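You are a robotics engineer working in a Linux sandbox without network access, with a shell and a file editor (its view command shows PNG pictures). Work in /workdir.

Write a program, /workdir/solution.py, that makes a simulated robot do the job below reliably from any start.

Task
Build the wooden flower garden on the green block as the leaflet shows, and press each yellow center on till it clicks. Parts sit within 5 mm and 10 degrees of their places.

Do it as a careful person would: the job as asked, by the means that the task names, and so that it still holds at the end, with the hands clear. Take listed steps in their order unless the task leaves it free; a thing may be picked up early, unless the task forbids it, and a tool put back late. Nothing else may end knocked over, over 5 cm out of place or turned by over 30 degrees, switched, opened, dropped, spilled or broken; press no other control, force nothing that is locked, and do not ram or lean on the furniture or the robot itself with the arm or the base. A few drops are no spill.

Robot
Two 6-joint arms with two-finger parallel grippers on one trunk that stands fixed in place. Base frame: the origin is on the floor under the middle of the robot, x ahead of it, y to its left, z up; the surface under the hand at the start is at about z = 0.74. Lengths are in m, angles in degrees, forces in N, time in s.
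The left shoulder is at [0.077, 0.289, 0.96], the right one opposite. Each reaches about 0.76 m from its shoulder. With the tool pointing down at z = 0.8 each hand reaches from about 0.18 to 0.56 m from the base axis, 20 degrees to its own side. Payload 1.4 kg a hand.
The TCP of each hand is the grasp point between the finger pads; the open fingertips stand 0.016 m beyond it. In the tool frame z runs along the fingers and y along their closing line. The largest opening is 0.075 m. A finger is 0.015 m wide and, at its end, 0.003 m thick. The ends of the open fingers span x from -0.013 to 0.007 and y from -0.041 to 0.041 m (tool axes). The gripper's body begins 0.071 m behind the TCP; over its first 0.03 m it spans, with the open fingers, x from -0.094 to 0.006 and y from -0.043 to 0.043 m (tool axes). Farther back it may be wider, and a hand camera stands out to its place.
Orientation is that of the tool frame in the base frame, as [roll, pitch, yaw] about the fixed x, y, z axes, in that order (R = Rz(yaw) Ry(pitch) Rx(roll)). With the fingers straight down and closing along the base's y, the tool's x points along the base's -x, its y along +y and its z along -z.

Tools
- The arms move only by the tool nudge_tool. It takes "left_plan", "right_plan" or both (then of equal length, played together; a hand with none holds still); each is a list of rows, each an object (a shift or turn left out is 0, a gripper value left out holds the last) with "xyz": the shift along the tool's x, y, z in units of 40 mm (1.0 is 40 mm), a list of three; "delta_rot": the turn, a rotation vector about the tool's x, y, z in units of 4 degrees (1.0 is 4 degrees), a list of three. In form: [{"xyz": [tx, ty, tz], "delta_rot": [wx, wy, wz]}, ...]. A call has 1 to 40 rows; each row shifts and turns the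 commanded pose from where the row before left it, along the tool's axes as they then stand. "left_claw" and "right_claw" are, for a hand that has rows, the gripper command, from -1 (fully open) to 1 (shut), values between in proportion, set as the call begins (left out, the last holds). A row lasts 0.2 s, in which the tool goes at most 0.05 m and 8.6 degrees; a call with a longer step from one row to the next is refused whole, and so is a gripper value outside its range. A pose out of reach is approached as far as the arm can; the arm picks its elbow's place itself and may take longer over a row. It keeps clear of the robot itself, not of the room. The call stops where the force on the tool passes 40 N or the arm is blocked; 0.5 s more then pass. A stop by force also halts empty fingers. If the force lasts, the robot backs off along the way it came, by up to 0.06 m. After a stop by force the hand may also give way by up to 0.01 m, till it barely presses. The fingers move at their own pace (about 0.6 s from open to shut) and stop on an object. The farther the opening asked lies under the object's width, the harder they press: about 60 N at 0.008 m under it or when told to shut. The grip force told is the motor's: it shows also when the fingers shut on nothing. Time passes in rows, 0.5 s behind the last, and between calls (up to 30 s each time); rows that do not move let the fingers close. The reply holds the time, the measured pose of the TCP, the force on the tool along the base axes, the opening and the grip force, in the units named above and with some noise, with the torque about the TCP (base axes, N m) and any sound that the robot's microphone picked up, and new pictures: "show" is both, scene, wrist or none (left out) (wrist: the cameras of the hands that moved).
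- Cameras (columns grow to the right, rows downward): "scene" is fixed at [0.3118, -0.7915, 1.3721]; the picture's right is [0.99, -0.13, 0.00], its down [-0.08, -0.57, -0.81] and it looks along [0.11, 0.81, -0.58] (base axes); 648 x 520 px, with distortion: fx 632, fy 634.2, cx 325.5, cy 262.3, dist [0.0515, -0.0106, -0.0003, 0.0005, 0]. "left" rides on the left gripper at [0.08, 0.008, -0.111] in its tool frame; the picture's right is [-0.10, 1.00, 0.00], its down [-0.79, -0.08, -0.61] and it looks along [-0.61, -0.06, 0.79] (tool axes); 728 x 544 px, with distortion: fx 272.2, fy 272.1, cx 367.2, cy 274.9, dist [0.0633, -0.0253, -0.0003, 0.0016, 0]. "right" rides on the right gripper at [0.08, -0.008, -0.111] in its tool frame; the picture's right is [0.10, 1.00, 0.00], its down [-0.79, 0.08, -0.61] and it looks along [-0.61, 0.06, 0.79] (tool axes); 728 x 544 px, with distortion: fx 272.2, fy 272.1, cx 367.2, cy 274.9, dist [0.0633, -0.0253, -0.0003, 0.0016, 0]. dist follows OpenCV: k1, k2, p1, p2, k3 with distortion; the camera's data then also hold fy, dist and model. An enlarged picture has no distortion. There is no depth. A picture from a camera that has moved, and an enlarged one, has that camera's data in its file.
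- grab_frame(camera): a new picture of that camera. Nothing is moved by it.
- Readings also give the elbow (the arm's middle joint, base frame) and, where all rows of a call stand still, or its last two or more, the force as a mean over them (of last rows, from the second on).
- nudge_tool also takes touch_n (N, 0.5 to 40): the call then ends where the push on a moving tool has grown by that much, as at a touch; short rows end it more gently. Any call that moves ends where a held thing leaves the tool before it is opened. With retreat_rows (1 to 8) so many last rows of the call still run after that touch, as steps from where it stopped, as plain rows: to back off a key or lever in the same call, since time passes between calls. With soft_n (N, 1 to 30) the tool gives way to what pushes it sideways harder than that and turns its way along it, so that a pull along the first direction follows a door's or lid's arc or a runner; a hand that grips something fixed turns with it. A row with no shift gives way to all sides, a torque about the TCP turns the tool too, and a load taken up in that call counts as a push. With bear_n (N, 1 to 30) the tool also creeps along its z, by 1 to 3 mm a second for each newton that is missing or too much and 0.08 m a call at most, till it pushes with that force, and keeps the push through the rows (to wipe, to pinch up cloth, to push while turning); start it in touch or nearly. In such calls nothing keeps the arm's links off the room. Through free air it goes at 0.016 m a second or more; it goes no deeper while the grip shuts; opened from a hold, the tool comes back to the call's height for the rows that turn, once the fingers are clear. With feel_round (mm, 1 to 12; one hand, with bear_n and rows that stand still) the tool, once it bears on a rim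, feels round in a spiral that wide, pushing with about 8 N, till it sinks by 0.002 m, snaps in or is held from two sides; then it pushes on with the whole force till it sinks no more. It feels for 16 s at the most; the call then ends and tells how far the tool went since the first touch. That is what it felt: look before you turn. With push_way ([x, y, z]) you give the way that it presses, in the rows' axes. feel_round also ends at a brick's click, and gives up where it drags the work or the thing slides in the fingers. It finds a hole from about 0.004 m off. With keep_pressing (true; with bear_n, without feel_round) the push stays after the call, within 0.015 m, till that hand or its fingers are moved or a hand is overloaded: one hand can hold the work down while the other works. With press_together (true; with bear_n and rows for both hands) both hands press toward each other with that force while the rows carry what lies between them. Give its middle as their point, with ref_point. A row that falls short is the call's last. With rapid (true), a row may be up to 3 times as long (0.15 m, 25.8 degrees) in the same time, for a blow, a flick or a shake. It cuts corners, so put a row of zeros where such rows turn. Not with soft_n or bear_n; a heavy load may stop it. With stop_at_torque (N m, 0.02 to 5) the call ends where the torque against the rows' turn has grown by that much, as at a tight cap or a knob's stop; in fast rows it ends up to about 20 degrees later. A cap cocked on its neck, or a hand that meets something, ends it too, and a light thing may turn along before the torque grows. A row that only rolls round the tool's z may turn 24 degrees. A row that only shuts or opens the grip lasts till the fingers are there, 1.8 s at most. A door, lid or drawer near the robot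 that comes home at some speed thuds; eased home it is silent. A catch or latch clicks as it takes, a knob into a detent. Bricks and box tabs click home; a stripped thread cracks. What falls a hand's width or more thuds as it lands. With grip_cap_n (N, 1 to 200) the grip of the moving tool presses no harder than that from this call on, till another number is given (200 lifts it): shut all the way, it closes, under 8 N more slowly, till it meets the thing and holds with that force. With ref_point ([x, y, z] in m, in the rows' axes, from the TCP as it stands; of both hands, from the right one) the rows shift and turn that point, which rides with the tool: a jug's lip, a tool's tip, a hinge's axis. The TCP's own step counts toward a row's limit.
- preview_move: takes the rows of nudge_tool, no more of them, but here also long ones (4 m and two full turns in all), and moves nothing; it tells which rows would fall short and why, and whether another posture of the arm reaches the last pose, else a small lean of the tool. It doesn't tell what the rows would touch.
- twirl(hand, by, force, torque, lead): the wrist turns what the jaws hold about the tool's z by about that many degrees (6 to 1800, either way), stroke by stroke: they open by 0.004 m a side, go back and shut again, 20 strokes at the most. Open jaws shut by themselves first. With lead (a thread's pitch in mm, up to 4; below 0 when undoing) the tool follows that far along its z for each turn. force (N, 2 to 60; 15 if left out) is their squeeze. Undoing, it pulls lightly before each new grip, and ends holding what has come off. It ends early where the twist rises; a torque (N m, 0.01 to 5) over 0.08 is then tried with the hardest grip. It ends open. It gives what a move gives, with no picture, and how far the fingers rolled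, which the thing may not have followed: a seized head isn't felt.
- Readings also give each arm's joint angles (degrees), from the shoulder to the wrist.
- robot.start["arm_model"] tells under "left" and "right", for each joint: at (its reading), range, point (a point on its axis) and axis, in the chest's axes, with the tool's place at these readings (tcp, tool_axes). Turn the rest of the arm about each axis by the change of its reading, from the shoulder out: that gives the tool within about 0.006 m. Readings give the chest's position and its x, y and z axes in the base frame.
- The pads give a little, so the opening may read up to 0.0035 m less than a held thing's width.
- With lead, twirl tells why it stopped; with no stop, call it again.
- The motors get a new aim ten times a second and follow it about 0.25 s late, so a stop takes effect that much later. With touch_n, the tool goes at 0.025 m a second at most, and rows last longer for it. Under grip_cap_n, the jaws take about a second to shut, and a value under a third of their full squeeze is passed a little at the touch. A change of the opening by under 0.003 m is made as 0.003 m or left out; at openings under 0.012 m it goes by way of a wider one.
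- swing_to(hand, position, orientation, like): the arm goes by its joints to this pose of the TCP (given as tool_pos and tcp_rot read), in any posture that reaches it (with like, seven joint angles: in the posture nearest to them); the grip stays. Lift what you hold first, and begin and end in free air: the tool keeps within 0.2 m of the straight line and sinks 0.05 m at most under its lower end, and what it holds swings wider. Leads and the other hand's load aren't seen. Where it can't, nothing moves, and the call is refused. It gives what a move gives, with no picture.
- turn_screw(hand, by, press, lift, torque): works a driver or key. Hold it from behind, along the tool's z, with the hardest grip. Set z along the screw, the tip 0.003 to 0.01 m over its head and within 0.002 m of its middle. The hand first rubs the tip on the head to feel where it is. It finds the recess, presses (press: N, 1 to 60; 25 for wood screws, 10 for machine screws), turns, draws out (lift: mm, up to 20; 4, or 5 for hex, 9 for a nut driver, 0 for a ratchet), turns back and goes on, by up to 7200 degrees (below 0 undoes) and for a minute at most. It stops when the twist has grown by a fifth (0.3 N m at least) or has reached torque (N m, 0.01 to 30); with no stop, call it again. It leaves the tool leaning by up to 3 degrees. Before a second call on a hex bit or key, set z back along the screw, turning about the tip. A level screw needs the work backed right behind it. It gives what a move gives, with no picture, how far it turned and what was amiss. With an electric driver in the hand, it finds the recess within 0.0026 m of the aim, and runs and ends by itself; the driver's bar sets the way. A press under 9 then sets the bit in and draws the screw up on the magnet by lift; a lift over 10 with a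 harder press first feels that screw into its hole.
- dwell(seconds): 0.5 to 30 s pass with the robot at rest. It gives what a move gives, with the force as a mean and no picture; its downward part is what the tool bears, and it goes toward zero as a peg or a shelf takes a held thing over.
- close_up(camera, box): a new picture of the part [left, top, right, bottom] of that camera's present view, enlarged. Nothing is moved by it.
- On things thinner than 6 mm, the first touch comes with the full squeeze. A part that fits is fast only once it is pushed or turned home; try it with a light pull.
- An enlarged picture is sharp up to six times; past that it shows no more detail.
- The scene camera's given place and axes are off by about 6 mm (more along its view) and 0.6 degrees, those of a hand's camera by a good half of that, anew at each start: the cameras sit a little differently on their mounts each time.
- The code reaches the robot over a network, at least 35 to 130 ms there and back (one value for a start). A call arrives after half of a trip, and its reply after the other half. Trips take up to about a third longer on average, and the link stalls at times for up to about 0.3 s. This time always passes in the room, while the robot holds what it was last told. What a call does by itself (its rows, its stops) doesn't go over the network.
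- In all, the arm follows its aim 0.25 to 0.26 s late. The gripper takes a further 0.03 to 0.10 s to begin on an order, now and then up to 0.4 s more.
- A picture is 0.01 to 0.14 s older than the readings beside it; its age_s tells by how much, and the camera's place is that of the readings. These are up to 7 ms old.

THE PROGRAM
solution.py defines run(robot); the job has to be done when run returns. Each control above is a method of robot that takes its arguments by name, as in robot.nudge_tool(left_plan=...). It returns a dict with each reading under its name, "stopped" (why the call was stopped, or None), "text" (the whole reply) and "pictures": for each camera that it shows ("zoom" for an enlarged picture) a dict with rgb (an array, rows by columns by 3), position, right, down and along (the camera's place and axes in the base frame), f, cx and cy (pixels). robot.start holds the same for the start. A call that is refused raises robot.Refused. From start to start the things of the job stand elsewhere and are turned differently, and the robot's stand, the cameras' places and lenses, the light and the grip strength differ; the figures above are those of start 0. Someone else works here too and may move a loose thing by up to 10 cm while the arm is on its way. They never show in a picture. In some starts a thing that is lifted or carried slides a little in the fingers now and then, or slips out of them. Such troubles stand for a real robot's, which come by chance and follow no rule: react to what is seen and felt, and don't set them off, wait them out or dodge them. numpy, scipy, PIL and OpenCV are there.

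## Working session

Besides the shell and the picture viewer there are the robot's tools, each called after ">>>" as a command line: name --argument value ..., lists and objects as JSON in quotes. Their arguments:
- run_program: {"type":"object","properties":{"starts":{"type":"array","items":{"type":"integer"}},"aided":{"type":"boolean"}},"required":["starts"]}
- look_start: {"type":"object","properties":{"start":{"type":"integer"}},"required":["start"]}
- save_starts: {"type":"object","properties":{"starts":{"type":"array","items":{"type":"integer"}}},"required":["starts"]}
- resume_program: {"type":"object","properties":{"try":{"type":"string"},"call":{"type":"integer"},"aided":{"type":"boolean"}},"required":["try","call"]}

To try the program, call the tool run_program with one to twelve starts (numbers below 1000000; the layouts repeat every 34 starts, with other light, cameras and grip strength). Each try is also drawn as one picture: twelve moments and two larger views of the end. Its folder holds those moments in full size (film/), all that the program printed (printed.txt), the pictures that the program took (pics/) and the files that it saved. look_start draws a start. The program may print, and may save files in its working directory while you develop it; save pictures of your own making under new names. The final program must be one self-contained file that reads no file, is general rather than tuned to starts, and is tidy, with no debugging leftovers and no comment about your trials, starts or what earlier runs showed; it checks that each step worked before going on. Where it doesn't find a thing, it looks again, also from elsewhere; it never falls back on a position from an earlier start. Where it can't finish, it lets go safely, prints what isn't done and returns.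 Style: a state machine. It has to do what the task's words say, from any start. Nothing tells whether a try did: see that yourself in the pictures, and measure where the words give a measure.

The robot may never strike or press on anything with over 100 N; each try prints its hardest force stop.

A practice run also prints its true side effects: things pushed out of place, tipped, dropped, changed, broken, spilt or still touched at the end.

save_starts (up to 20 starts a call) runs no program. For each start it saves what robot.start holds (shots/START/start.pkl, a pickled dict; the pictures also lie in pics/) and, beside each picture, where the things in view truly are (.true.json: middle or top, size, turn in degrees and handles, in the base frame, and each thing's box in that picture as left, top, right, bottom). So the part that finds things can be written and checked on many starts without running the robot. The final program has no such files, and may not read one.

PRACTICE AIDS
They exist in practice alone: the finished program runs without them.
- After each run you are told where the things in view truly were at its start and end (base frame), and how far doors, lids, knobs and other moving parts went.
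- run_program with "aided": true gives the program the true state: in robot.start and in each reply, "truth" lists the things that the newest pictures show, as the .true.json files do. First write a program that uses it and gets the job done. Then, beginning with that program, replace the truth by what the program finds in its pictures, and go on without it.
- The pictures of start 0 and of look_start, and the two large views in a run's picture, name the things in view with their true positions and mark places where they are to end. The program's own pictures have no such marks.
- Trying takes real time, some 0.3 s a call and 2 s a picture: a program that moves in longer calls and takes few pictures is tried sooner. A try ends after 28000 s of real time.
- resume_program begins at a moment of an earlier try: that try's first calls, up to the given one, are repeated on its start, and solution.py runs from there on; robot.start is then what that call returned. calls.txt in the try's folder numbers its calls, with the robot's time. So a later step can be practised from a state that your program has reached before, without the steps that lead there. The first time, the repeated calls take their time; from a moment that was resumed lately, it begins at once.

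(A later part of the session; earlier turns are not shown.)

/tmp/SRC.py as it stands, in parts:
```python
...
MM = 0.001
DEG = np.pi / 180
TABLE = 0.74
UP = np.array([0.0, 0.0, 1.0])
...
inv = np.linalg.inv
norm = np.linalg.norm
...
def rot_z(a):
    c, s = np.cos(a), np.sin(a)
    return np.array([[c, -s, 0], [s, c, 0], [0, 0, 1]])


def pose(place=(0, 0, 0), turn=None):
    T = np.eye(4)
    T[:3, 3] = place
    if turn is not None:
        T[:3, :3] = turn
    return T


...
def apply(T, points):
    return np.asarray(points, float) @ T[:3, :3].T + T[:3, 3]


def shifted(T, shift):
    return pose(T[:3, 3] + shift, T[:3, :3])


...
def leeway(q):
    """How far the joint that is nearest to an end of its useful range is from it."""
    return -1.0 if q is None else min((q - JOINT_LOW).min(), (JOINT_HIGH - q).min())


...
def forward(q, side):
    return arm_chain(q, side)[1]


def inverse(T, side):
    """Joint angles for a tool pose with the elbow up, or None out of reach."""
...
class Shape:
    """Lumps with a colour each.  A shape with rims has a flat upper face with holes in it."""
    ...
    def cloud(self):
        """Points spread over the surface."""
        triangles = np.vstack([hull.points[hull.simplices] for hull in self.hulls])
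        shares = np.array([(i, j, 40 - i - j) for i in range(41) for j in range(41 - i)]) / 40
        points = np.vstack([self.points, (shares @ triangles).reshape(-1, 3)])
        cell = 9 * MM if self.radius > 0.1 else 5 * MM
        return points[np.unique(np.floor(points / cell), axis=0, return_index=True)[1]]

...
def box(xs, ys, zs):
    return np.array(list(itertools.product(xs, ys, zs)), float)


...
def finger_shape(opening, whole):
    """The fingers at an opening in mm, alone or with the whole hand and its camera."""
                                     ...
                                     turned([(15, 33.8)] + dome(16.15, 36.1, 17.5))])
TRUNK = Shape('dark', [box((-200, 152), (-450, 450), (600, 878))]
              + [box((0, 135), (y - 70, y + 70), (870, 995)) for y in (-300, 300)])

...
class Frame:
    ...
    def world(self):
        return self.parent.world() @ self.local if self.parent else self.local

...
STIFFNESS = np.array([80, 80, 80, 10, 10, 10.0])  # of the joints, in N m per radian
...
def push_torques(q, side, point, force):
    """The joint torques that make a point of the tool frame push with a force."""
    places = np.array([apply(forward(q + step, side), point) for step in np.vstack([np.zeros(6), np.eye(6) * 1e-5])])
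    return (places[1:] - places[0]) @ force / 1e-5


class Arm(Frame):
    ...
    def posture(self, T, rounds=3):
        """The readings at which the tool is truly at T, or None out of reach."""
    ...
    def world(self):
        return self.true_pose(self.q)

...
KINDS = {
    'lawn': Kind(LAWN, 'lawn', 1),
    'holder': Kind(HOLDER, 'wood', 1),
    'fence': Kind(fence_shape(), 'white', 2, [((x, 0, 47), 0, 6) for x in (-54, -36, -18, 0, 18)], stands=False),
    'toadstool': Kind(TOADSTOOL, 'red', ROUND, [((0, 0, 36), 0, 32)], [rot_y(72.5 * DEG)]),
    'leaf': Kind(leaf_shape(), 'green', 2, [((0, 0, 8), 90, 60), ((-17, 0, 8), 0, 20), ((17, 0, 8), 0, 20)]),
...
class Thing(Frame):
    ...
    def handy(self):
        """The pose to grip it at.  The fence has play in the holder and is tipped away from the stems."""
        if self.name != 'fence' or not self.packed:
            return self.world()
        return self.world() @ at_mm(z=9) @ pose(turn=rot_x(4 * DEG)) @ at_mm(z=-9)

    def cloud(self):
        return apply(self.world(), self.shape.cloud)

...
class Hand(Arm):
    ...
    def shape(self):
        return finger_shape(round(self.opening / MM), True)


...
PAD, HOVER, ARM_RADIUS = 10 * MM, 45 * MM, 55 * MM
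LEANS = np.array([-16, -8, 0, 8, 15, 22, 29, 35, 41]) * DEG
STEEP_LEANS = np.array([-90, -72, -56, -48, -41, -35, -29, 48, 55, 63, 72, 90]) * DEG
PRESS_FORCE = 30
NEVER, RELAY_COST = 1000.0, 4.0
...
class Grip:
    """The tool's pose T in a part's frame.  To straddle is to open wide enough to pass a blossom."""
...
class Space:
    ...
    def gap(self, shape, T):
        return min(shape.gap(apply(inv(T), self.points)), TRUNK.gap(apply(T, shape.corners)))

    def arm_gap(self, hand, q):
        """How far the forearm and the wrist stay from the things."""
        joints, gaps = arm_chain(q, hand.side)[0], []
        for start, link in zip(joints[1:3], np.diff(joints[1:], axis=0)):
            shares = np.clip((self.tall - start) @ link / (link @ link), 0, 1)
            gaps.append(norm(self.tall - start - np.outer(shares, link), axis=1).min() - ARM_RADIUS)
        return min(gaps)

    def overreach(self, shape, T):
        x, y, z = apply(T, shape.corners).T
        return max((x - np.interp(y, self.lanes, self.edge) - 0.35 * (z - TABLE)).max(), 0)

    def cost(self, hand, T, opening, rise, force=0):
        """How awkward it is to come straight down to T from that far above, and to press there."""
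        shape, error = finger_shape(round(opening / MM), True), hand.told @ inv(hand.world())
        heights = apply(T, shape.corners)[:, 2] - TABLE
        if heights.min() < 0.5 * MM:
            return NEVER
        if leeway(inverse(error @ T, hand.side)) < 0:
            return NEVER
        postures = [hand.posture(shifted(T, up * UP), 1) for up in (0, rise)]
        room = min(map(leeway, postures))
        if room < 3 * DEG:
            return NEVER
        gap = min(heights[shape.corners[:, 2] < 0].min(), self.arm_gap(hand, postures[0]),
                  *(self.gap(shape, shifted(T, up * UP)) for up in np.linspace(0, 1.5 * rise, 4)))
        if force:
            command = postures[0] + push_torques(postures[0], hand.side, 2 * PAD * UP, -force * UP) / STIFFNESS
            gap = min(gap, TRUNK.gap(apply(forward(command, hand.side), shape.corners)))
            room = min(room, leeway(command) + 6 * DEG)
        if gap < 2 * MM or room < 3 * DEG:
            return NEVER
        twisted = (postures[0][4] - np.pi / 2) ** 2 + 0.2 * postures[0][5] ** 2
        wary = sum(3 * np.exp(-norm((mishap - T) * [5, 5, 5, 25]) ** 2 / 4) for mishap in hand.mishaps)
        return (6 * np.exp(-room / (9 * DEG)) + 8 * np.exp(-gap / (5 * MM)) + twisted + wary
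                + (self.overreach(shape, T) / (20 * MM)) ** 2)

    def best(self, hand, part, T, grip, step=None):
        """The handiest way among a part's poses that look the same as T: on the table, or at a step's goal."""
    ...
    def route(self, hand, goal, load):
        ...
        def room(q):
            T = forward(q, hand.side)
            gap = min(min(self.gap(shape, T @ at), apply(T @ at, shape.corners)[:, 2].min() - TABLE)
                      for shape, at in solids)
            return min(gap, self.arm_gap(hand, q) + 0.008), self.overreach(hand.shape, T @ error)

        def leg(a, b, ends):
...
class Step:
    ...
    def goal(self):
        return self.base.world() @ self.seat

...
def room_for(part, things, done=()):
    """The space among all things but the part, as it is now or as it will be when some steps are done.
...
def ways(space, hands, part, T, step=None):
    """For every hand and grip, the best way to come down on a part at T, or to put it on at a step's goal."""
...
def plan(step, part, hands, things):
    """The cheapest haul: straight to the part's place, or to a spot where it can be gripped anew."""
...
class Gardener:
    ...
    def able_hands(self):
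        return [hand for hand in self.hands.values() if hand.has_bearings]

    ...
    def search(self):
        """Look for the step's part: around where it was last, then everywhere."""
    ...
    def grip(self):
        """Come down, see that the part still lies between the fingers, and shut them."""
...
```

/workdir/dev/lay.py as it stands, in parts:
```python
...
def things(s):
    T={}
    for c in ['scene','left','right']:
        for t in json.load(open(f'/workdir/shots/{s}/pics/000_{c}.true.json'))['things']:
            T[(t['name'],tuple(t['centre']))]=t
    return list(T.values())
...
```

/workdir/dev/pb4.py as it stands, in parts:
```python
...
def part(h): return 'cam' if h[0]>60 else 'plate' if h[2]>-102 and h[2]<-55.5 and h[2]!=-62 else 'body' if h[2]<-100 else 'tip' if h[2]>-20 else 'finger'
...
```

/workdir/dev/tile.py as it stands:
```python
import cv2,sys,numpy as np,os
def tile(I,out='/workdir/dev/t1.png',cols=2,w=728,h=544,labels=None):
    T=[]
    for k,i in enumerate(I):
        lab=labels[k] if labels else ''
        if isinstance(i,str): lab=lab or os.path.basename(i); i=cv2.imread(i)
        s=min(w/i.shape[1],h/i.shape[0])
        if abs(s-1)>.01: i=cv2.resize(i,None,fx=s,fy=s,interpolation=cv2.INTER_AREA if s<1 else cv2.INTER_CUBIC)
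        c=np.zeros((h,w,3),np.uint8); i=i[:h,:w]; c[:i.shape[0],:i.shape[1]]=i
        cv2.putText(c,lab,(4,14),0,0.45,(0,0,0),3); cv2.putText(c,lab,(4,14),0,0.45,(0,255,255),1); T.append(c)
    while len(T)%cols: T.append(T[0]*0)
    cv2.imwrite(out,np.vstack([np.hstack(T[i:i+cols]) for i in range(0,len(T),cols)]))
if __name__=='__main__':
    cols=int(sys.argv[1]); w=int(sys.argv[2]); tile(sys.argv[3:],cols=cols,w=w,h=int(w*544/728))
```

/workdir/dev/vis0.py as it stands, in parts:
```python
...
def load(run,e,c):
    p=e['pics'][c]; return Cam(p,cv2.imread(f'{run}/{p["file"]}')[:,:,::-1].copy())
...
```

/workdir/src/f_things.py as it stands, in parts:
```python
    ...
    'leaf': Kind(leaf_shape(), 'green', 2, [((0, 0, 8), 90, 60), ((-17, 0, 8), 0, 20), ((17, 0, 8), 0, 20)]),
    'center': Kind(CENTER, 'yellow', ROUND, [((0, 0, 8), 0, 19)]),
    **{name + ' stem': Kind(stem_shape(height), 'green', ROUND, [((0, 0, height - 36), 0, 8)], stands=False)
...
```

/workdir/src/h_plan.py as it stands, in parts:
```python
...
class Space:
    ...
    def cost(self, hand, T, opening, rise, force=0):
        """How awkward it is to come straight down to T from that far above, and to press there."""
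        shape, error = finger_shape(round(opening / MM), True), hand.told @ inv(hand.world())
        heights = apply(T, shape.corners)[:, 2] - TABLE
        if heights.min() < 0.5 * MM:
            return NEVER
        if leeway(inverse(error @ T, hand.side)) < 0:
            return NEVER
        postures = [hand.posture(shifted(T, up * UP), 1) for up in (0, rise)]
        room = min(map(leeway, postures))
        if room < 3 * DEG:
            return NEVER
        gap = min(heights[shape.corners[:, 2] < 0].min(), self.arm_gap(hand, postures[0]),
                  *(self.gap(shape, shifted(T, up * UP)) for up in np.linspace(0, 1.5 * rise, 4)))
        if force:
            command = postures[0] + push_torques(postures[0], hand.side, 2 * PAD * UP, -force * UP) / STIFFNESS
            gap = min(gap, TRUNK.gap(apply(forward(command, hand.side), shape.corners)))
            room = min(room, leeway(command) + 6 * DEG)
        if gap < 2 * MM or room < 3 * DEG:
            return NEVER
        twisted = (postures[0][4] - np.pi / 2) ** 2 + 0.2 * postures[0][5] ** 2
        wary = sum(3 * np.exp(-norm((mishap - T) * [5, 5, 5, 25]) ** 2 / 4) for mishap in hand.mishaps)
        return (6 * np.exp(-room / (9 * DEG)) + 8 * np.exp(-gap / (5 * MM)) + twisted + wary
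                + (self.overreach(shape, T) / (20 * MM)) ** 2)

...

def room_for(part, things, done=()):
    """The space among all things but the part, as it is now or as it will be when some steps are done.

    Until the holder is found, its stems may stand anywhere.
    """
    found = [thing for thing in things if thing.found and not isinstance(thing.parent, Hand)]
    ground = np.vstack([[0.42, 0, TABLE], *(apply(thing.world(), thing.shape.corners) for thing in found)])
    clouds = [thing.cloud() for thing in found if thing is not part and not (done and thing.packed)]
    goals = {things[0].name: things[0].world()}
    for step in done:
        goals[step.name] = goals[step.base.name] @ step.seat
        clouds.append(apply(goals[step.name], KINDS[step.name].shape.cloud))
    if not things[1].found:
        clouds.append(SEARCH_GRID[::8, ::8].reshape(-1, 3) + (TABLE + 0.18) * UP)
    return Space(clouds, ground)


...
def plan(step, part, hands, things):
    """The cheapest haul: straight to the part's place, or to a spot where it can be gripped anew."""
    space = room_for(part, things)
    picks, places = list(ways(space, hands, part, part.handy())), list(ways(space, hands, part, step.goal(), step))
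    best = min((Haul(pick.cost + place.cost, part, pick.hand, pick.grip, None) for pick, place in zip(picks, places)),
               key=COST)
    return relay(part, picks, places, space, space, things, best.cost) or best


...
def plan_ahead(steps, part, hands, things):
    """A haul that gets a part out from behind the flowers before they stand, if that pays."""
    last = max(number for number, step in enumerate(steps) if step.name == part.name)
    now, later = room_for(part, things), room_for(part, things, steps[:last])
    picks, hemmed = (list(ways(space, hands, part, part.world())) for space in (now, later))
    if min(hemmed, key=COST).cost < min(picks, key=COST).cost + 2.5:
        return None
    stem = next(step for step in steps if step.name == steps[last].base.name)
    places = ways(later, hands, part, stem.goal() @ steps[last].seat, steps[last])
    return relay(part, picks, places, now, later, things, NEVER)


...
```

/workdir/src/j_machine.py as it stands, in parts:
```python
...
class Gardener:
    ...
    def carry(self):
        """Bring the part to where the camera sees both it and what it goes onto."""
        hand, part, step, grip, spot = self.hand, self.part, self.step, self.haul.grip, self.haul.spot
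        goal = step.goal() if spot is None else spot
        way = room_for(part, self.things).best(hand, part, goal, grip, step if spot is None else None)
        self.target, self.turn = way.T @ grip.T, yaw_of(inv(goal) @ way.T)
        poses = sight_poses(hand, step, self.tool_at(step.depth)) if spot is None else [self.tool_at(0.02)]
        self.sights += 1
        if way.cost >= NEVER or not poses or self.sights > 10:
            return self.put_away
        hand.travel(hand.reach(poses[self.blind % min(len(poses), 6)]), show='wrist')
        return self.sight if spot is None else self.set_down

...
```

```bash
cd /workdir; python3 - <<'E'
from dev.ed import *
sub(B,'''TRUNK = Shape('dark', [box((-200, 152), (-450, 450), (600, 878))]
              + [box((0, 135), (y - 70, y + 70), (870, 995)) for y in (-300, 300)])''',
'''ARM_BASES = Shape('dark', [box((0, 135), (y - 70, y + 70), (870, 995)) for y in (-300, 300)])


def body_gap(shape, told):
    """How much nearer to its own body the robot would let a hand come, from a pose that its readings tell."""
    corners = apply(told, shape.corners)
    beyond = corners[:, ::2] - [0.135, 0.87]  # the trunk's upper front edge
    margins = np.where(shape.corners[:, 0] > 0.06, 0.013, 0.029)  # for the camera and for the fingers
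    return min((norm(np.maximum(beyond, 0), axis=1) - margins).min(), ARM_BASES.gap(corners))''')
sub(H,'''        return min(shape.gap(apply(inv(T), self.points)), TRUNK.gap(apply(T, shape.corners)))
''','''        return shape.gap(apply(inv(T), self.points))
''')
sub(H,'''        gap = min(heights[shape.corners[:, 2] < 0].min(), self.arm_gap(hand, postures[0]),
                  *(self.gap(shape, shifted(T, up * UP)) for up in np.linspace(0, 1.5 * rise, 4)))
        if force:
            command = postures[0] + push_torques(postures[0], hand.side, 2 * PAD * UP, -force * UP) / STIFFNESS
            gap = min(gap, TRUNK.gap(apply(forward(command, hand.side), shape.corners)))
            room = min(room, leeway(command) + 6 * DEG)
        if gap < 2 * MM or room < 3 * DEG:
            return NEVER
''','''        if force:
            postures += [postures[0] + push_torques(postures[0], hand.side, 2 * PAD * UP, -force * UP) / STIFFNESS]
            room = min(room, leeway(postures[-1]) + 6 * DEG)
        gap = min(body_gap(shape, forward(q, hand.side)) for q in postures)
        if gap < 2 * MM or room < 3 * DEG:
            return NEVER
        gap = min(gap, heights[shape.corners[:, 2] < 0].min(), self.arm_gap(hand, postures[0]),
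                  *(self.gap(shape, shifted(T, up * UP)) for up in np.linspace(0, 1.5 * rise, 4)))
        if gap < 2 * MM:
            return NEVER
''')
sub(H,'''            return min(gap, self.arm_gap(hand, q) + 0.008), self.overreach(hand.shape, T @ error)
''','''            gap = min(gap, self.arm_gap(hand, q) + 0.008, body_gap(hand.shape, T) + 0.008)
            return gap, self.overreach(hand.shape, T @ error)
''')
sub(H,'''LEANS = np.array([-16, -8, 0, 8, 15, 22, 29, 35, 41]) * DEG
STEEP_LEANS = np.array([-90, -72, -56, -48, -41, -35, -29, 48, 55, 63, 72, 90]) * DEG''','''LEANS = np.array([-34, -26, -17, -8, 0, 8, 15, 22, 29, 35, 41]) * DEG
STEEP_LEANS = np.array([-90, -72, -56, -48, -41, 48, 55, 63, 72, 90]) * DEG''')
E
grep -n TRUNK src/*.py dev/*.py | grep -v '^dev/pb'
cat > dev/ck.py <<'E'
from devlib import *
import types,io
class Spy: 
    def __setstate__(s,d): pass
class U(pickle.Unpickler):
    def find_class(s,m,n):
        return globals()[n] if n in globals() and m.split('.')[0] not in('numpy','scipy','builtins','collections','copyreg','functools') else super().find_class(m,n)
def ck(run,n): return U(open(f'/workdir/runs/{run}/ck{int(n):03d}.pkl','rb')).load()
def hs(h): return 'None' if h is None or h.hand is None else '%s %s lean %.0f cost %.1f%s'%(h.part.name,h.hand.name,h.grip.lean/DEG,h.cost,'' if h.spot is None else ' RELAY %s'%(h.spot[:2,3]*1000).round())
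E
cat > dev/t.py <<'E'
from ck import *
for run,n in (('019_start3',509),('019_start4',377),('019_start8',466),('019_start11',430)):
    g=ck(run,n); st=next(s for s in g.steps if not s.part); H=g.able_hands()
    for h in H: h.mishaps=[]
    print(run,st.goal()[:3,3]*1000)
    for p in g.things:
        if p.name=='center' and not p.placed:
            t=time.time(); print('  ',p.world()[:3,3]*1000,hs(plan(st,p,H,g.things)),'%.1fs'%(time.time()-t)); sp=room_for(p,g.things)
            print('    pick ',' '.join('%4.0f'%min(w.cost,99) for w in ways(sp,H,p,p.handy())))
    print('    place',' '.join('%4.0f'%min(w.cost,99) for w in ways(sp,H,p,st.goal(),st)))
E
export OMP_NUM_THREADS=1; python3 dev/t.py
```

```text
dev/e8.py:12:            g=TRUNK.gap(apply(T,finger_shape(40,True).corners))
dev/van.py:12:        if leeway(q)<7*DEG or TRUNK.gap(apply(T,sh.corners))<.02 or q[2]>135*DEG or abs(q[5])>75*DEG: continue
019_start3 [353.01 -17.01 843.05]
   [ 440.19 -191.70  740.28] center right lean 0 cost 28.8 RELAY [ 420.00 -100.00] 5.4s
    pick     4    2    1    1    1    1    1    1    1    2    3   99   99   99   99   99   99   99   99   99   99   99
   [458.42 -26.44 740.18] center left lean 29 cost 27.5 RELAY [440.00 -60.00] 4.9s
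    pick    10    5    2    2    1    1    1    1    1    1    3   15   13   10    9    8    4    1    1    0    1    1
   [ 347.30  126.95  740.26] center left lean -26 cost 16.5 2.0s
    pick     3    2    1    1    1    2    0    0    0    1    1    2    1    1    0    0    0    0    0    1    1    1
    place   99   99   99   99   99   99   99   99   99   99   99   17   15   99   99   99   99   99   99   99   99   99
019_start4 [ 357.61 -142.97  906.96]
   [201.03 -82.26 740.00] center right lean 15 cost 1005.5 1.0s
    pick    99   99   99   99   99   99   99   99   99   99   99   99   99   99   99   99   99   99   99   99   99   99
    place   17   15   99    7   99   99    5   99   99   99   99   18   17   99   99   99   99   99   99   99   99   99
019_start8 [ 413.72 -110.20  907.14]
   [ 553.68  181.36  740.16] center left lean 29 cost 8.1 0.8s
    pick    99   99   99   99   99   99   99   99   99   99   99    3    2    2    2    2    3    2    1    0    0    0
    place   16   15    8   99   99    6    6    5    6    7    7   99   99   99   99   99   99   99   99    8    8    8
019_start11 [ 331.56 -194.98  871.95]
   [ 193.14 -213.93  740.13] center right lean -26 cost 18.7 RELAY [ 260.00   80.00] 3.1s
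    pick     6    7   99   99   99   99   99   99   99   99   99   99   99   99   99   99   99   99   99   99   99   99
   [ 214.76  121.12  740.20] center left lean -17 cost 11.2 RELAY [ 280.00   60.00] 4.7s
    pick     2    2   99   99   99   99   99   99   99   99   99    1    1    1    3    4   99   99   99   99   99   99
    place   16   15   99   99   99   99   99   99   99   99   99   99   99   99   99   99   99   99   99   99   99   99
```

```bash
cd /workdir; cat > dev/why.py <<'E'
from ck import *
def why(sp,hand,T,opening,rise,force=0):
    shape, error = finger_shape(round(opening / MM), True), hand.told @ inv(hand.world())
    heights = apply(T, shape.corners)[:, 2] - TABLE
    if heights.min() < 0.5 * MM: return ' t'
    if leeway(inverse(error @ T, hand.side)) < 0: return ' .'
    P = [hand.posture(shifted(T, up * UP), 1) for up in (0, rise)]
    if min(map(leeway, P)) < 3 * DEG: return ' .'
    g=min(sp.gap(shape, shifted(T, up * UP)) for up in np.linspace(0, 1.5 * rise, 4))
    if g<2*MM: return ' g'
    if sp.arm_gap(hand,P[0])<2*MM: return ' a'
    if min(body_gap(shape, forward(q, hand.side)) for q in P)<2*MM: return ' b'
    if force:
        c=P[0] + push_torques(P[0], hand.side, 2 * PAD * UP, -force * UP) / STIFFNESS
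        if leeway(c)<-3*DEG: return ' J'
        if body_gap(shape, forward(c, hand.side))<2*MM: return ' B'
    return '%2.0f'%min(sp.cost(hand,T,opening,rise,force),99)
def table(g,p,T,st=None,hold=0):
    sp=room_for(p,g.things)
    for lean in LEANS:
        row=''
        for h in g.able_hands():
            gr=Grip(*p.kind.holds[hold],lean); how=(gr.slack, st.depth + 0.02, st.force) if st else (gr.wide, HOVER)
            row+=''.join(why(sp,h,pose(T[:3,3],rot_z(a*DEG))@gr.T,*how) for a in range(-180,180,15))+' |'
        print('%3.0f'%(lean/DEG),row)
if __name__=='__main__':
  for run,n in (('019_start3',509),('019_start11',430)):
    g=ck(run,n); st=next(s for s in g.steps if not s.part); p=next(p for p in g.things if p.name=='center' and not p.placed)
    for h in g.hands.values(): h.mishaps=[]
    print(run,st.goal()[:3,3]*1000); table(g,p,st.goal(),st)
  g=ck('019_start4',377); p=next(p for p in g.things if p.name=='center' and not p.placed); table(g,p,p.world())
E
export OMP_NUM_THREADS=1; python3 dev/why.py
```

```text
019_start3 [353.01 -17.01 843.05]
-34  . . . . . . . g g g . . . . . . . . . . . g g g | . g g g . . . . . . . . . . . g 6 g . . . . . . |
-26  . . . . . . . g g g g . . . . . . . . . g g g g | . g g g . . . . . . . . . . g g 6 g . . . . . . |
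-17  . . . . . . . g g g g g . . . . . . . 9 g g g g | . g g g g . . . . . . . . . g g g . . . . . . . |
 -8  . . . . . . . g g g g g g g . . . g g g g g g g | . g g g g g . . . . . . g g g g g . . . . . . . |
  0  . . . . . . . g g g g g g g g g g g g g g g g . | . g g g g g g g g g g g g g g g g . . . . . . . |
  8  . . . . . . . . g g g g g g g g g g g g g g g . | . g g g g g g g g g g g g g g g g . . . . . . . |
 15  . . . . . . . . g g g g g g g g g g g g g g g . | . . g g g g g g g g g g g g g g g . . . . . . . |
 22  . . . . . . . . g g g g g g g g g g g g g g g . | . . g g g g g g g g g g g g g g . . . . . . . . |
 29  . . . . . . . . g g g g g g g g g g g g g g . . | . . g g g g g g g g g g g g g g . . . . . . . . |
 35  . . . . . . . . . g g g g g g g g g g g g g . . | . . . g g g g g g g g g g g g g . . . . . . . . |
 41  . . . . . . . . . g g g g g g g g g g g g g . . | . . . g g g g g g g g g g g g g . . . . . . . . |
019_start11 [ 331.56 -194.98  871.95]
-34  . . . . . 7 g 6 7 g . . . . . . . . g g g g B . | B . . . . . . . . . . . . . . . g . . . . . . . |
-26  . . . . . 7 g 6 6 g 9 . . . . . . g g g g g g . | . . . . . . . . . . . . . . . . g . . . . . . . |
-17  . . . . . 9 6 g 6 7 7 g 8 8 8 g g g g g g 6 g . | . . . . . . . . . . . . . . . . . . . . . . . . |
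 -8  . . . . . . 7 g g g g g 6 g g g g g g g g g . . | . . . . . . . . . . . . . . . . . . . . . . . . |
  0  . . . . . . g g g g g g g g g g g g g g g g . . | . . . . . . . . . . . . . . . . . . . . . . . . |
  8  . . . . . . g g g g g g g g g g g g 6 g g g . . | . . . . . . . . . . . . . . . . . . . . . . . . |
 15  . . . . . . g g g g g g g g 5 g g g 6 g g g . . | . . . . . . . . . . . . . . . . . . . . . . . . |
 22  . . . . . . . g g g g g g g 6 g g g 6 g g . . . | . . . . . . . . . . . . . . . . . . . . . . . . |
 29  . . . . . . . g g 6 g g g B g g g 6 g g g . . . | . . . . . . . g g 7 . . . . . . . . . . . . . . |
 35  . . . . . . . g g 6 g g g B g g g 6 g g g . . . | . . . . . g g g g 6 g g . . . . . . . . . . . . |
 41  . . . . . . . . g g g g g B g g g g g g . . . . | . . . . . g g g g g g g . . . . . . . . . . . . |
-34  . . . . . . . . g g g g g g g g g b b b b . . . | . . . . . . . . . . . . g g g g . . . . . . . . |
-26  . . . . . . . . g g g g g g g g g b b b b b . . | . . . . . . . . . . . g g g g g . . . . . . . . |
-17  b . . . . . . . g g g g g g g g b b b b b b b b | . . . . b b b b g g g g g g g g . . . . . . . . |
 -8  b . . . . . . . g g g g g g g g b b b b b b b b | . . b b b b b b g g g g g g g g . . . . . . . b |
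  0  b . . . . . . . b b g g b g g b b b b b b b b b | b b b b b b b b b b g g b g g b . . . . . . . b |
  8  . . . . . . . . . b b b b b b b b b b b b b b b | b b b b b b b b b b b b b b b . . . . . . . . . |
 15  . . . . . . . . . b b b b b b b b b b b b b g g | g g b b b b b b b b b b b b b . . . . . . . . . |
 22  . . . . . . . . . b b b b b b b b b b b b b g g | g g b b b b b b b b b b b b b . . . . . . . . . |
 29  . . . . . . . . . . b b b b . . . . . b b g g . | g g b b b b b b b b b b b b b . . . . . . . . . |
 35  . . . . . . . . . . b b b . . . . . . . g g g . | . g b b b b b b b b b b b b . . . . . . . . . . |
 41  . . . . . . . . . . b b b . . . . . . . g g g . | . g g b b b b b b b b . . . . . . . . . . . . . |
```

```bash
cd /workdir; rm -f dev/t1.png; sed -n '/^SIGHT @325/,/^SIGHT @332/p' runs/019_start11/trace.txt | cut -c1-170 | head -24;  sed -n '/^SIGHT @474/,$p' runs/019_start8/trace.txt | cut -c1-170 | head -14; python3 dev/fv.py -w 720 019_start11:325 019_start11:329
```

```text
SIGHT @325 t608
    #325 FAIL lawn f272 sup 1.00 n7 d[0.2 0.2 -0.0 0.0 -0.0 -0.0] s[0.29 0.32 0.36 0.11 0.09 0.16]
    #325 FAIL short stem f272 sup 1.00 n6 d[0.0 -0.1 -0.0 -0.1 -0.0 -0.0] s[0.80 0.83 0.40 0.47 0.52 0.16]
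    #325 FAIL leaf f272 sup 0.00 n0 d[0.0 -0.0 0.0 -0.0 0.0 -0.0] s[1.71 1.72 0.45 2.24 2.24 12.00]
    #325 fit pink blossom f272 sup 0.92 n56 d[0.3 0.1 -0.0 0.0 0.3 -0.0] s[0.22 0.09 0.35 0.44 0.44 0.24]
    #326 fit center f987 sup 0.92 n56 d[-0.0 -0.0 -0.1 0.0 0.0 -0.0] s[0.38 0.08 0.32 0.41 1.01 0.42]
    #326 fit center f987 sup 0.90 n55 d[-0.1 -0.0 -0.0 0.1 0.1 -0.0] s[0.47 0.12 0.36 0.82 1.47 0.86]
    #326 fit pink blossom f987 sup 0.97 n232 d[0.2 -0.0 0.3 0.3 -0.3 -0.1] s[0.12 0.04 0.20 0.15 0.15 0.08]
    #326 fit short stem f987 sup 0.91 n21 d[0.1 -0.0 0.1 -0.1 -0.3 -0.0] s[0.69 0.67 0.25 0.38 0.42 0.16]
    #325 fit center f272 sup 0.80 n12 d[0.1 -0.0 0.0 -0.0 -0.0 0.0] s[0.38 0.13 0.32 0.41 1.01 0.42]
    #325 FAIL short stem f272 sup 1.00 n6 d[0.0 -0.0 0.0 -0.0 -0.0 -0.0] s[0.69 0.66 0.25 0.38 0.42 0.16]
    #325 FAIL leaf f272 sup 0.00 n0 d[-0.0 -0.0 0.0 -0.0 -0.0 -0.0] s[0.50 0.49 0.33 1.08 1.09 12.00]
    #325 fit pink blossom f272 sup 0.92 n56 d[0.0 -0.1 -0.0 -0.0 0.0 -0.0] s[0.14 0.06 0.21 0.17 0.17 0.12]
LINE_UP @326 t608
    @327 t612 off [0.8 1.4 22.2] F [1.8 1.1 -0.6] op 17.0 sq 54  
    @328 t614 off [0.1 1.1 11.7] F [0.4 -1.0 1.0] op 17.0 sq 54  
    #329 FAIL lawn f272 sup 0.00 n0 d[0.0 -0.4 -0.0 -0.1 -0.0 -0.0] s[0.68 0.13 0.28 0.10 0.14 0.16]
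    #330 FAIL center f1581 sup 0.00 n0 d[0.0 -0.0 -0.0 0.0 -0.0 0.0] s[0.49 0.15 0.45 0.43 1.07 0.44]
BACK_OUT @330 t614
CARRY @331 t616
SIGHT @332 t617
SIGHT @474 t798
    #474 fit lawn f272 sup 0.94 n73 d[-1.3 1.8 0.3 0.2 0.1 0.2] s[0.28 0.14 0.33 0.10 0.09 0.09]
    #474 FAIL long stem f272 sup 0.64 n21 d[-0.2 0.1 0.0 -0.3 -0.0 0.0] s[0.34 0.33 0.36 0.26 0.22 0.12]
    #474 fit leaf f272 sup 1.00 n37 d[-0.1 0.9 -0.1 -1.4 -0.4 0.4] s[0.29 0.27 0.38 0.67 0.57 0.47]
    #474 fit purple blossom f272 sup 0.96 n87 d[0.3 -0.2 0.1 0.2 0.1 0.1] s[0.23 0.29 0.27 0.24 0.24 0.25]
    #475 fit center f1231 sup 0.80 n64 d[0.8 0.0 -0.6 0.0 1.0 0.0] s[0.53 0.09 0.22 0.40 0.92 0.44]
    #475 fit center f1231 sup 0.80 n64 d[0.8 0.0 -0.6 0.1 1.6 0.0] s[0.67 0.13 0.25 0.73 1.18 0.89]
    #475 fit purple blossom f1231 sup 0.99 n401 d[-0.1 -0.2 0.2 0.1 -0.0 -0.0] s[0.10 0.13 0.12 0.08 0.08 0.08]
    #475 fit long stem f1231 sup 1.00 n32 d[-0.0 -0.0 0.1 -0.1 -0.0 0.0] s[0.43 0.37 0.19 0.15 0.16 0.12]
    #474 fit center f272 sup 0.93 n14 d[0.0 0.0 -0.0 0.0 -0.1 0.0] s[0.53 0.13 0.23 0.40 0.91 0.44]
    #474 FAIL long stem f272 sup 0.65 n22 d[-0.2 0.1 -0.0 0.0 0.0 0.0] s[0.33 0.34 0.21 0.16 0.15 0.12]
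    #474 fit leaf f272 sup 0.97 n36 d[-0.1 0.1 -0.0 -0.7 -0.2 0.0] s[0.22 0.20 0.26 0.67 0.56 0.48]
    #474 fit purple blossom f272 sup 0.96 n88 d[0.0 0.1 0.0 -0.0 0.0 0.0] s[0.12 0.14 0.14 0.12 0.12 0.12]
PUT_AWAY @475 t798
019_start11:325 lawn sup 1.00 n7 [ 0.21  0.20 -0.00  0.03 -0.03 -0.01]
019_start11:325 short stem sup 1.00 n6 [ 0.02 -0.04  0.00 -0.02 -0.01 -0.00]
019_start11:325 leaf sup 0.00 n0 [-0.00 -0.00  0.00 -0.00 -0.00 -0.00]
019_start11:325 pink blossom sup 0.92 n56 [ 0.04 -0.05 -0.03 -0.03  0.04 -0.00]
019_start11:325 center sup 0.80 n12 [ 0.05 -0.00  0.03 -0.00 -0.02  0.00]
019_start11:329 lawn sup 0.00 n0 [ 0.04 -0.37 -0.05 -0.05 -0.01 -0.00]
```

View /workdir/dev/t1.png

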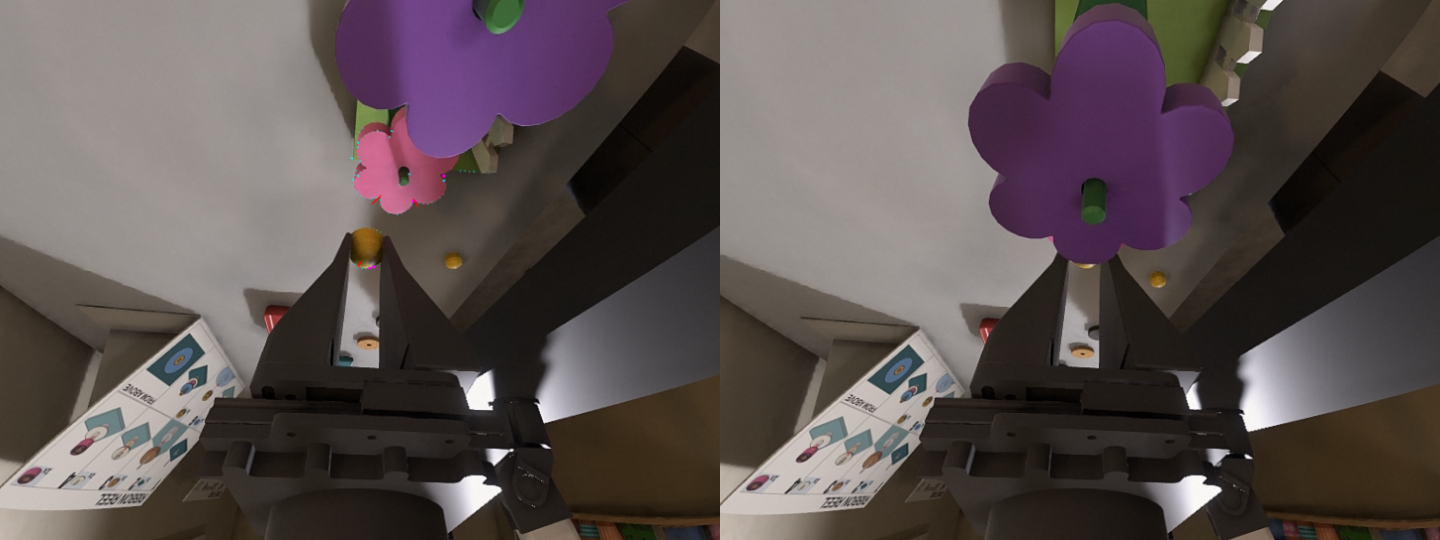

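```bash
cd /workdir; python3 - <<'E'
from dev.ed import *
sub(B,'''ARM_BASES = ''','''SIGHTLINE = Shape('dark', [np.vstack([box((76, 84), (-10, 10), (-111,)), box((16, 36), (-12, 12), (-30,))])])
ARM_BASES = ''')
sub(H,'''        return (6 * np.exp(-room / (9 * DEG)) + 8 * np.exp(-gap / (5 * MM)) + twisted + wary
''','''        blind = 6 * (self.gap(SIGHTLINE, shifted(T, (rise - 0.02) * UP)) < 0)
        return (6 * np.exp(-room / (9 * DEG)) + 8 * np.exp(-gap / (5 * MM)) + twisted + wary + blind
''')
sub(H,'''def room_for(part, things, done=()):
    """The space among all things but the part, as it is now or as it will be when some steps are done.

    Until the holder is found, its stems may stand anywhere.
    """
    found = [thing for thing in things if thing.found and not isinstance(thing.parent, Hand)]
    ground = np.vstack([[0.42, 0, TABLE], *(apply(thing.world(), thing.shape.corners) for thing in found)])
    clouds = [thing.cloud() for thing in found if thing is not part and not (done and thing.packed)]
    goals = {things[0].name: things[0].world()}
    for step in done:
        goals[step.name] = goals[step.base.name] @ step.seat
        clouds.append(apply(goals[step.name], KINDS[step.name].shape.cloud))
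''','''def room_for(part, things, done=(), onto=None):
    """The space among all things but the part, as it is now or as it will be when some steps are done.

    What is on the stem that the part goes onto stays below it.  Until the holder is found, its stems may be anywhere.
    """
    found = [thing for thing in things if thing.found and not isinstance(thing.parent, Hand)]
    ground = np.vstack([[0.42, 0, TABLE], *(apply(thing.world(), thing.shape.corners) for thing in found)])
    below = [thing for thing in found if onto not in (None, things[0]) and thing.parent is onto]
    clouds = [thing.cloud() for thing in found if thing not in (part, *below) and not (done and thing.packed)]
    goals = {things[0].name: things[0].world()}
    for step in done:
        goals[step.name] = goals[step.base.name] @ step.seat
        if step.base is not onto:
            clouds.append(apply(goals[step.name], KINDS[step.name].shape.cloud))
''')
sub(H,'''    space = room_for(part, things)
    picks, places = list(ways(space, hands, part, part.handy())), list(ways(space, hands, part, step.goal(), step))
''','''    space = room_for(part, things)
    picks = list(ways(space, hands, part, part.handy()))
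    places = list(ways(room_for(part, things, onto=step.base), hands, part, step.goal(), step))
''')
sub(H,'''    places = ways(later, hands, part, stem.goal() @ steps[last].seat, steps[last])
''','''    there = room_for(part, things, steps[:last], steps[last].base)
    places = ways(there, hands, part, stem.goal() @ steps[last].seat, steps[last])
''')
sub(J,'''        goal = step.goal() if spot is None else spot
        way = room_for(part, self.things).best(hand, part, goal, grip, step if spot is None else None)
''','''        if spot is None:
            goal = step.goal()
            way = room_for(part, self.things, onto=step.base).best(hand, part, goal, grip, step)
        else:
            goal, way = spot, room_for(part, self.things).best(hand, part, spot, grip)
''')
sub(F,"[((0, 0, 8), 0, 19)]","[((0, 0, 9), 0, 19)]")
E
export OMP_NUM_THREADS=1; python3 dev/t.py; rm -f dev/t1.png; grep -n "fence f" runs/019_start10/trace.txt | head -12 | cut -c1-150;  grep -n "fence f" runs/019_start6/trace.txt | head -12 | cut -c1-150
```

```text
019_start3 [353.01 -17.01 843.05]
   [ 440.19 -191.70  740.28] center right lean 15 cost 1.7 1.8s
    pick     4    2    1    1    1    1    1    1    1    2    3   99   99   99   99   99   99   99   99   99   99   99
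   [458.42 -26.44 740.18] center right lean 15 cost 1.7 2.2s
    pick    10    5    2    2    1    1    1    1    1    1    3   15   13   10    9    8    4    1    1    0    1    1
   [ 347.30  126.95  740.26] center right lean 15 cost 1.3 1.9s
    pick     3    2    1    1    1    2    0    0    0    1    1    2    1    1    0    0    0    0    0    1    1    1
    place   99   99   99   99   99   99   99   99   99   99   99   17   15   99   99   99   99   99   99   99   99   99
019_start4 [ 357.61 -142.97  906.96]
   [201.03 -82.26 740.00] center right lean 15 cost 1001.2 0.9s
    pick    99   99   99   99   99   99   99   99   99   99   99   99   99   99   99   99   99   99   99   99   99   99
    place   17   15   99    7   99   99    5   99   99   99   99   18   17   99   99   99   99   99   99   99   99   99
019_start8 [ 413.72 -110.20  907.14]
   [ 553.68  181.36  740.16] center left lean 35 cost 2.9 0.7s
    pick    99   99   99   99   99   99   99   99   99   99   99    3    2    2    2    2    3    2    1    0    0    0
    place   16   15    8   99   99    6    6    5    6    7    7   99   99   99   99   99   99   99   99    8    8    8
019_start11 [ 331.56 -194.98  871.95]
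   [ 193.14 -213.93  740.13] center right lean -26 cost 13.9 RELAY [ 260.00   80.00] 2.7s
    pick     6    7   99   99   99   99   99   99   99   99   99   99   99   99   99   99   99   99   99   99   99   99
   [ 214.76  121.12  740.20] center left lean -17 cost 6.4 RELAY [ 280.00   60.00] 4.5s
    pick     2    2   99   99   99   99   99   99   99   99   99    1    1    1    3    4   99   99   99   99   99   99
    place   16   15   99   99   99   99   99   99   99   99   99   99   99   99   99   99   99   99   99   99   99   99
35:    #12 fit fence f272 sup 0.76 n202 d[0.0 0.0 0.2 0.0 0.0 0.1] s[0.56 0.19 0.64 0.23 0.39 0.08]
36:    #13 fit fence f534 sup 0.87 n391 d[0.4 -0.1 0.1 -0.1 -0.0 -0.1] s[0.52 0.08 0.58 0.10 0.40 0.03]
40:    #15 fit fence f272 sup 0.60 n151 d[0.2 -0.6 0.0 -0.1 -0.1 0.0] s[0.70 0.14 0.62 0.16 0.41 0.11]
46:    #19 fit fence f614 sup 0.72 n289 d[0.7 -0.3 0.1 0.7 -0.3 0.2] s[0.16 0.06 0.68 0.09 0.29 0.05]
47:    #19 fit fence f614 sup 0.82 n347 d[-5.7 -0.4 5.2 0.8 3.1 0.2] s[0.83 0.05 0.71 0.07 0.77 0.04]
48:    #19 fit fence f614 sup 0.83 n352 d[-0.3 -0.1 2.4 0.1 -0.6 -0.0] s[0.23 0.05 0.91 0.06 0.32 0.04]
50:    #18 fit fence f272 sup 0.73 n148 d[0.0 -0.0 -0.1 0.0 0.0 0.0] s[0.26 0.09 0.78 0.10 0.32 0.08]
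57:    #25 fit fence f581 sup 0.79 n323 d[-0.2 0.0 0.5 -0.0 -0.1 -0.0] s[0.44 0.05 0.71 0.06 0.40 0.04]
91:    #54 fit fence f579 sup 0.84 n342 d[-0.2 0.0 0.2 -0.0 -0.1 0.0] s[0.44 0.05 0.52 0.06 0.42 0.04]
92:    #54 fit fence f579 sup 0.85 n352 d[-1.5 0.0 1.6 -0.0 1.4 0.0] s[0.87 0.05 0.78 0.06 0.82 0.04]
94:    #53 fit fence f272 sup 0.70 n143 d[0.0 -0.0 0.0 0.0 0.0 0.0] s[0.45 0.08 0.52 0.09 0.43 0.07]
101:    #60 fit fence f576 sup 0.80 n322 d[-0.3 0.0 0.2 -0.0 0.0 0.0] s[0.55 0.05 0.52 0.06 0.50 0.04]
35:    #12 fit fence f272 sup 0.74 n205 d[-0.1 -0.2 0.0 -0.2 -0.0 0.1] s[0.61 0.20 0.69 0.24 0.37 0.09]
36:    #13 fit fence f575 sup 0.86 n414 d[0.2 0.4 0.1 0.2 -0.0 0.0] s[0.52 0.09 0.57 0.11 0.39 0.04]
42:    #17 fit fence f272 sup 0.60 n193 d[-0.2 0.0 -0.0 -0.1 0.0 0.0] s[0.88 0.16 0.69 0.16 0.41 0.10]
48:    #21 fit fence f675 sup 0.92 n197 d[-0.2 -0.4 -0.3 -0.2 -0.4 0.1] s[0.13 0.04 0.32 0.06 0.16 0.04]
49:    #21 fit fence f675 sup 0.93 n200 d[-0.3 -0.4 -0.3 -0.2 -0.3 0.1] s[0.15 0.05 0.33 0.06 0.18 0.04]
51:    #20 fit fence f272 sup 0.68 n82 d[-0.0 0.0 -0.0 0.0 0.0 0.0] s[0.17 0.08 0.33 0.10 0.18 0.08]
56:    #25 fit fence f674 sup 0.73 n158 d[-0.2 -0.0 0.1 -0.0 0.2 0.1] s[0.17 0.06 0.31 0.07 0.22 0.05]
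76:    #38 fit fence f272 sup 0.54 n81 d[-0.1 -0.0 0.0 0.5 -0.0 0.0] s[0.32 0.29 0.26 0.37 0.21 0.15]
77:    #38 fit fence f272 sup 0.53 n79 d[-0.1 0.0 0.0 0.1 -0.0 0.0] s[0.32 0.30 0.26 0.38 0.21 0.15]
78:    #39 fit fence f575 sup 0.78 n134 d[-0.0 0.0 0.3 -0.1 0.0 -0.1] s[0.30 0.23 0.56 0.27 0.20 0.09]
1156:    #590 fit fence f272 sup 0.60 n34 d[-0.0 -0.0 -0.0 0.1 -0.0 -0.0] s[0.31 0.33 0.30 0.44 0.21 0.19]
1157:    #590 fit fence f272 sup 0.60 n34 d[-0.0 0.0 -0.0 -0.0 -0.0 -0.0] s[0.31 0.34 0.30 0.46 0.21 0.19]
```

```bash
cd /workdir; rm -f dev/t1.png; python3 dev/fv.py -w 728 019_start10:13:fence 019_start10:19:fence 019_start6:13:fence 019_start6:21:fence
```

```text
019_start10:13:fence fence sup 0.87 n391 [ 0.40 -0.12  0.14 -0.08 -0.03 -0.13]
019_start10:19:fence fence sup 0.83 n352 [ 0.59 -0.05  2.86  0.09 -1.48 -0.03]
019_start6:13:fence fence sup 0.86 n414 [ 0.17  0.42  0.13  0.23 -0.00  0.02]
019_start6:21:fence fence sup 0.73 n154 [ 2.35  0.67 -0.85  0.70 -1.92  0.05]
```

View /workdir/dev/t1.png

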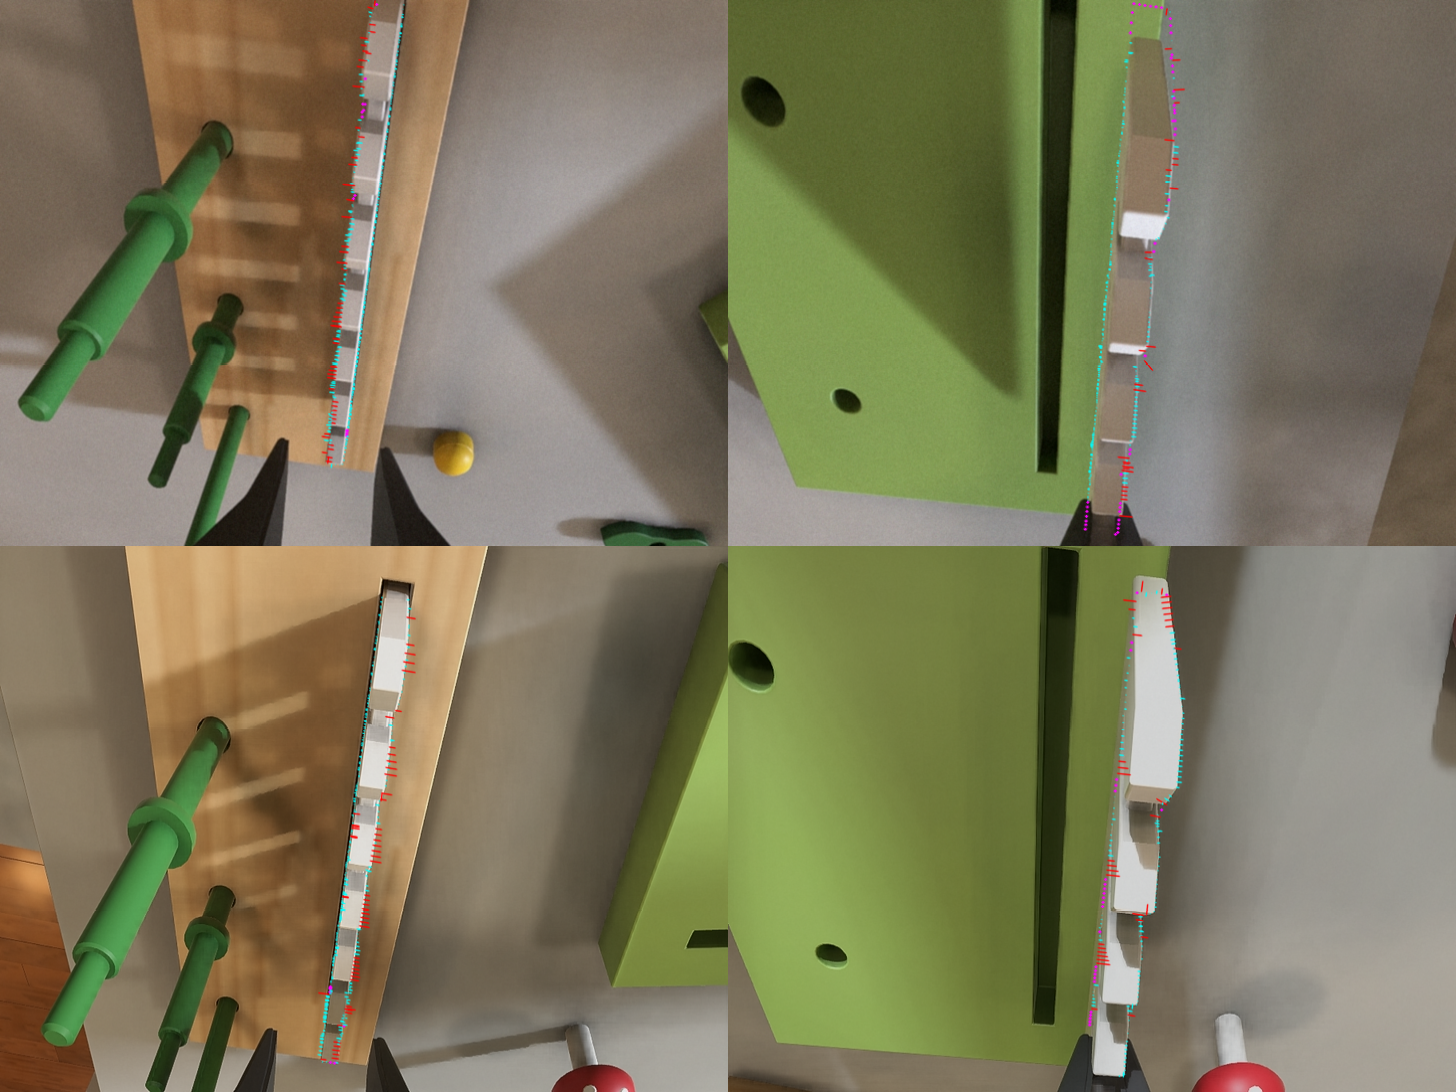

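```bash
cd /workdir; cat > dev/sl.py <<'E'
# in-hand corrections at SIGHT over 1.5 mm or 3 deg
import sys,re,glob
for f in sorted(sum((glob.glob(f'/workdir/runs/{a}*/trace.txt') for a in sys.argv[1:]),[])):
    now=part=''; out=[]; n=0
    for l in open(f):
        w=l.split()
        if not l.startswith(' '):
            now=w[0]
            if now=='APPROACH': part=' '.join(w[3:5]) if w[4] in('stem','blossom') else w[3]; n+=1
        elif now=='SIGHT' and w[1]=='fit' and (' fit %s f'%part) in l:
            d=[float(v) for v in re.search(r' d\[(.*?)\]',l)[1].split()]
            if max(map(abs,d[:3]))>1.8 or max(map(abs,d[3:5]))>4: out.append('%s%s[%s]'%(part[:4],w[0],' '.join('%.0f'%v for v in d)))
    print(f.split('/')[3],n,' '.join(out[:8]))
E
python3 dev/sl.py 015 016 018 019 | cut -c1-300
```

```text
015_start0 14 
015_start2 12 toad#43[-2 0 2 1 -0 0]
015_start5 1 fenc#19[-0 -0 3 0 -1 0] fenc#41[1 -0 -2 -0 -0 0]
015_start9 2 
018_start0 1 
018_start2 16 
018_start5 29 leaf#398[2 0 -0 1 -0 2]
018_start9 11 long#107[2 0 -0 0 -1 -0]
019_start1 2 
019_start10 1 fenc#19[-6 -0 5 1 3 0] fenc#19[-0 -0 2 0 -1 -0] fenc#194[-4 0 3 0 4 -0] fenc#229[-3 -0 4 -0 4 0]
019_start11 24 leaf#213[4 1 -3 1 -2 2] leaf#228[-2 1 6 -1 -11 2]
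019_start3 15 fenc#19[-5 -0 4 0 4 0] leaf#183[-2 -1 3 -0 3 -4] leaf#235[-1 -0 4 -0 -4 -0] leaf#235[-2 -0 3 -0 -1 -0] leaf#237[4 -0 -9 -1 4 -2] leaf#238[-2 -0 3 1 2 0] leaf#238[-3 -0 3 1 2 0] leaf#245[2 0 -2 -1 -2 -0]
019_start4 22 
019_start6 16 long#103[2 0 -1 0 -1 -0] long#126[3 0 -0 0 -1 -0] long#126[3 0 -1 0 -1 -0] leaf#271[2 -2 -1 -1 0 -5]
019_start7 5 long#99[-7 0 0 0 3 -0] long#99[-8 0 0 -0 3 -0]
019_start8 14 fenc#19[3 -0 -0 -0 -2 0] fenc#19[6 -0 -6 0 -7 0] shor#176[2 -0 -1 -0 -1 0]
```

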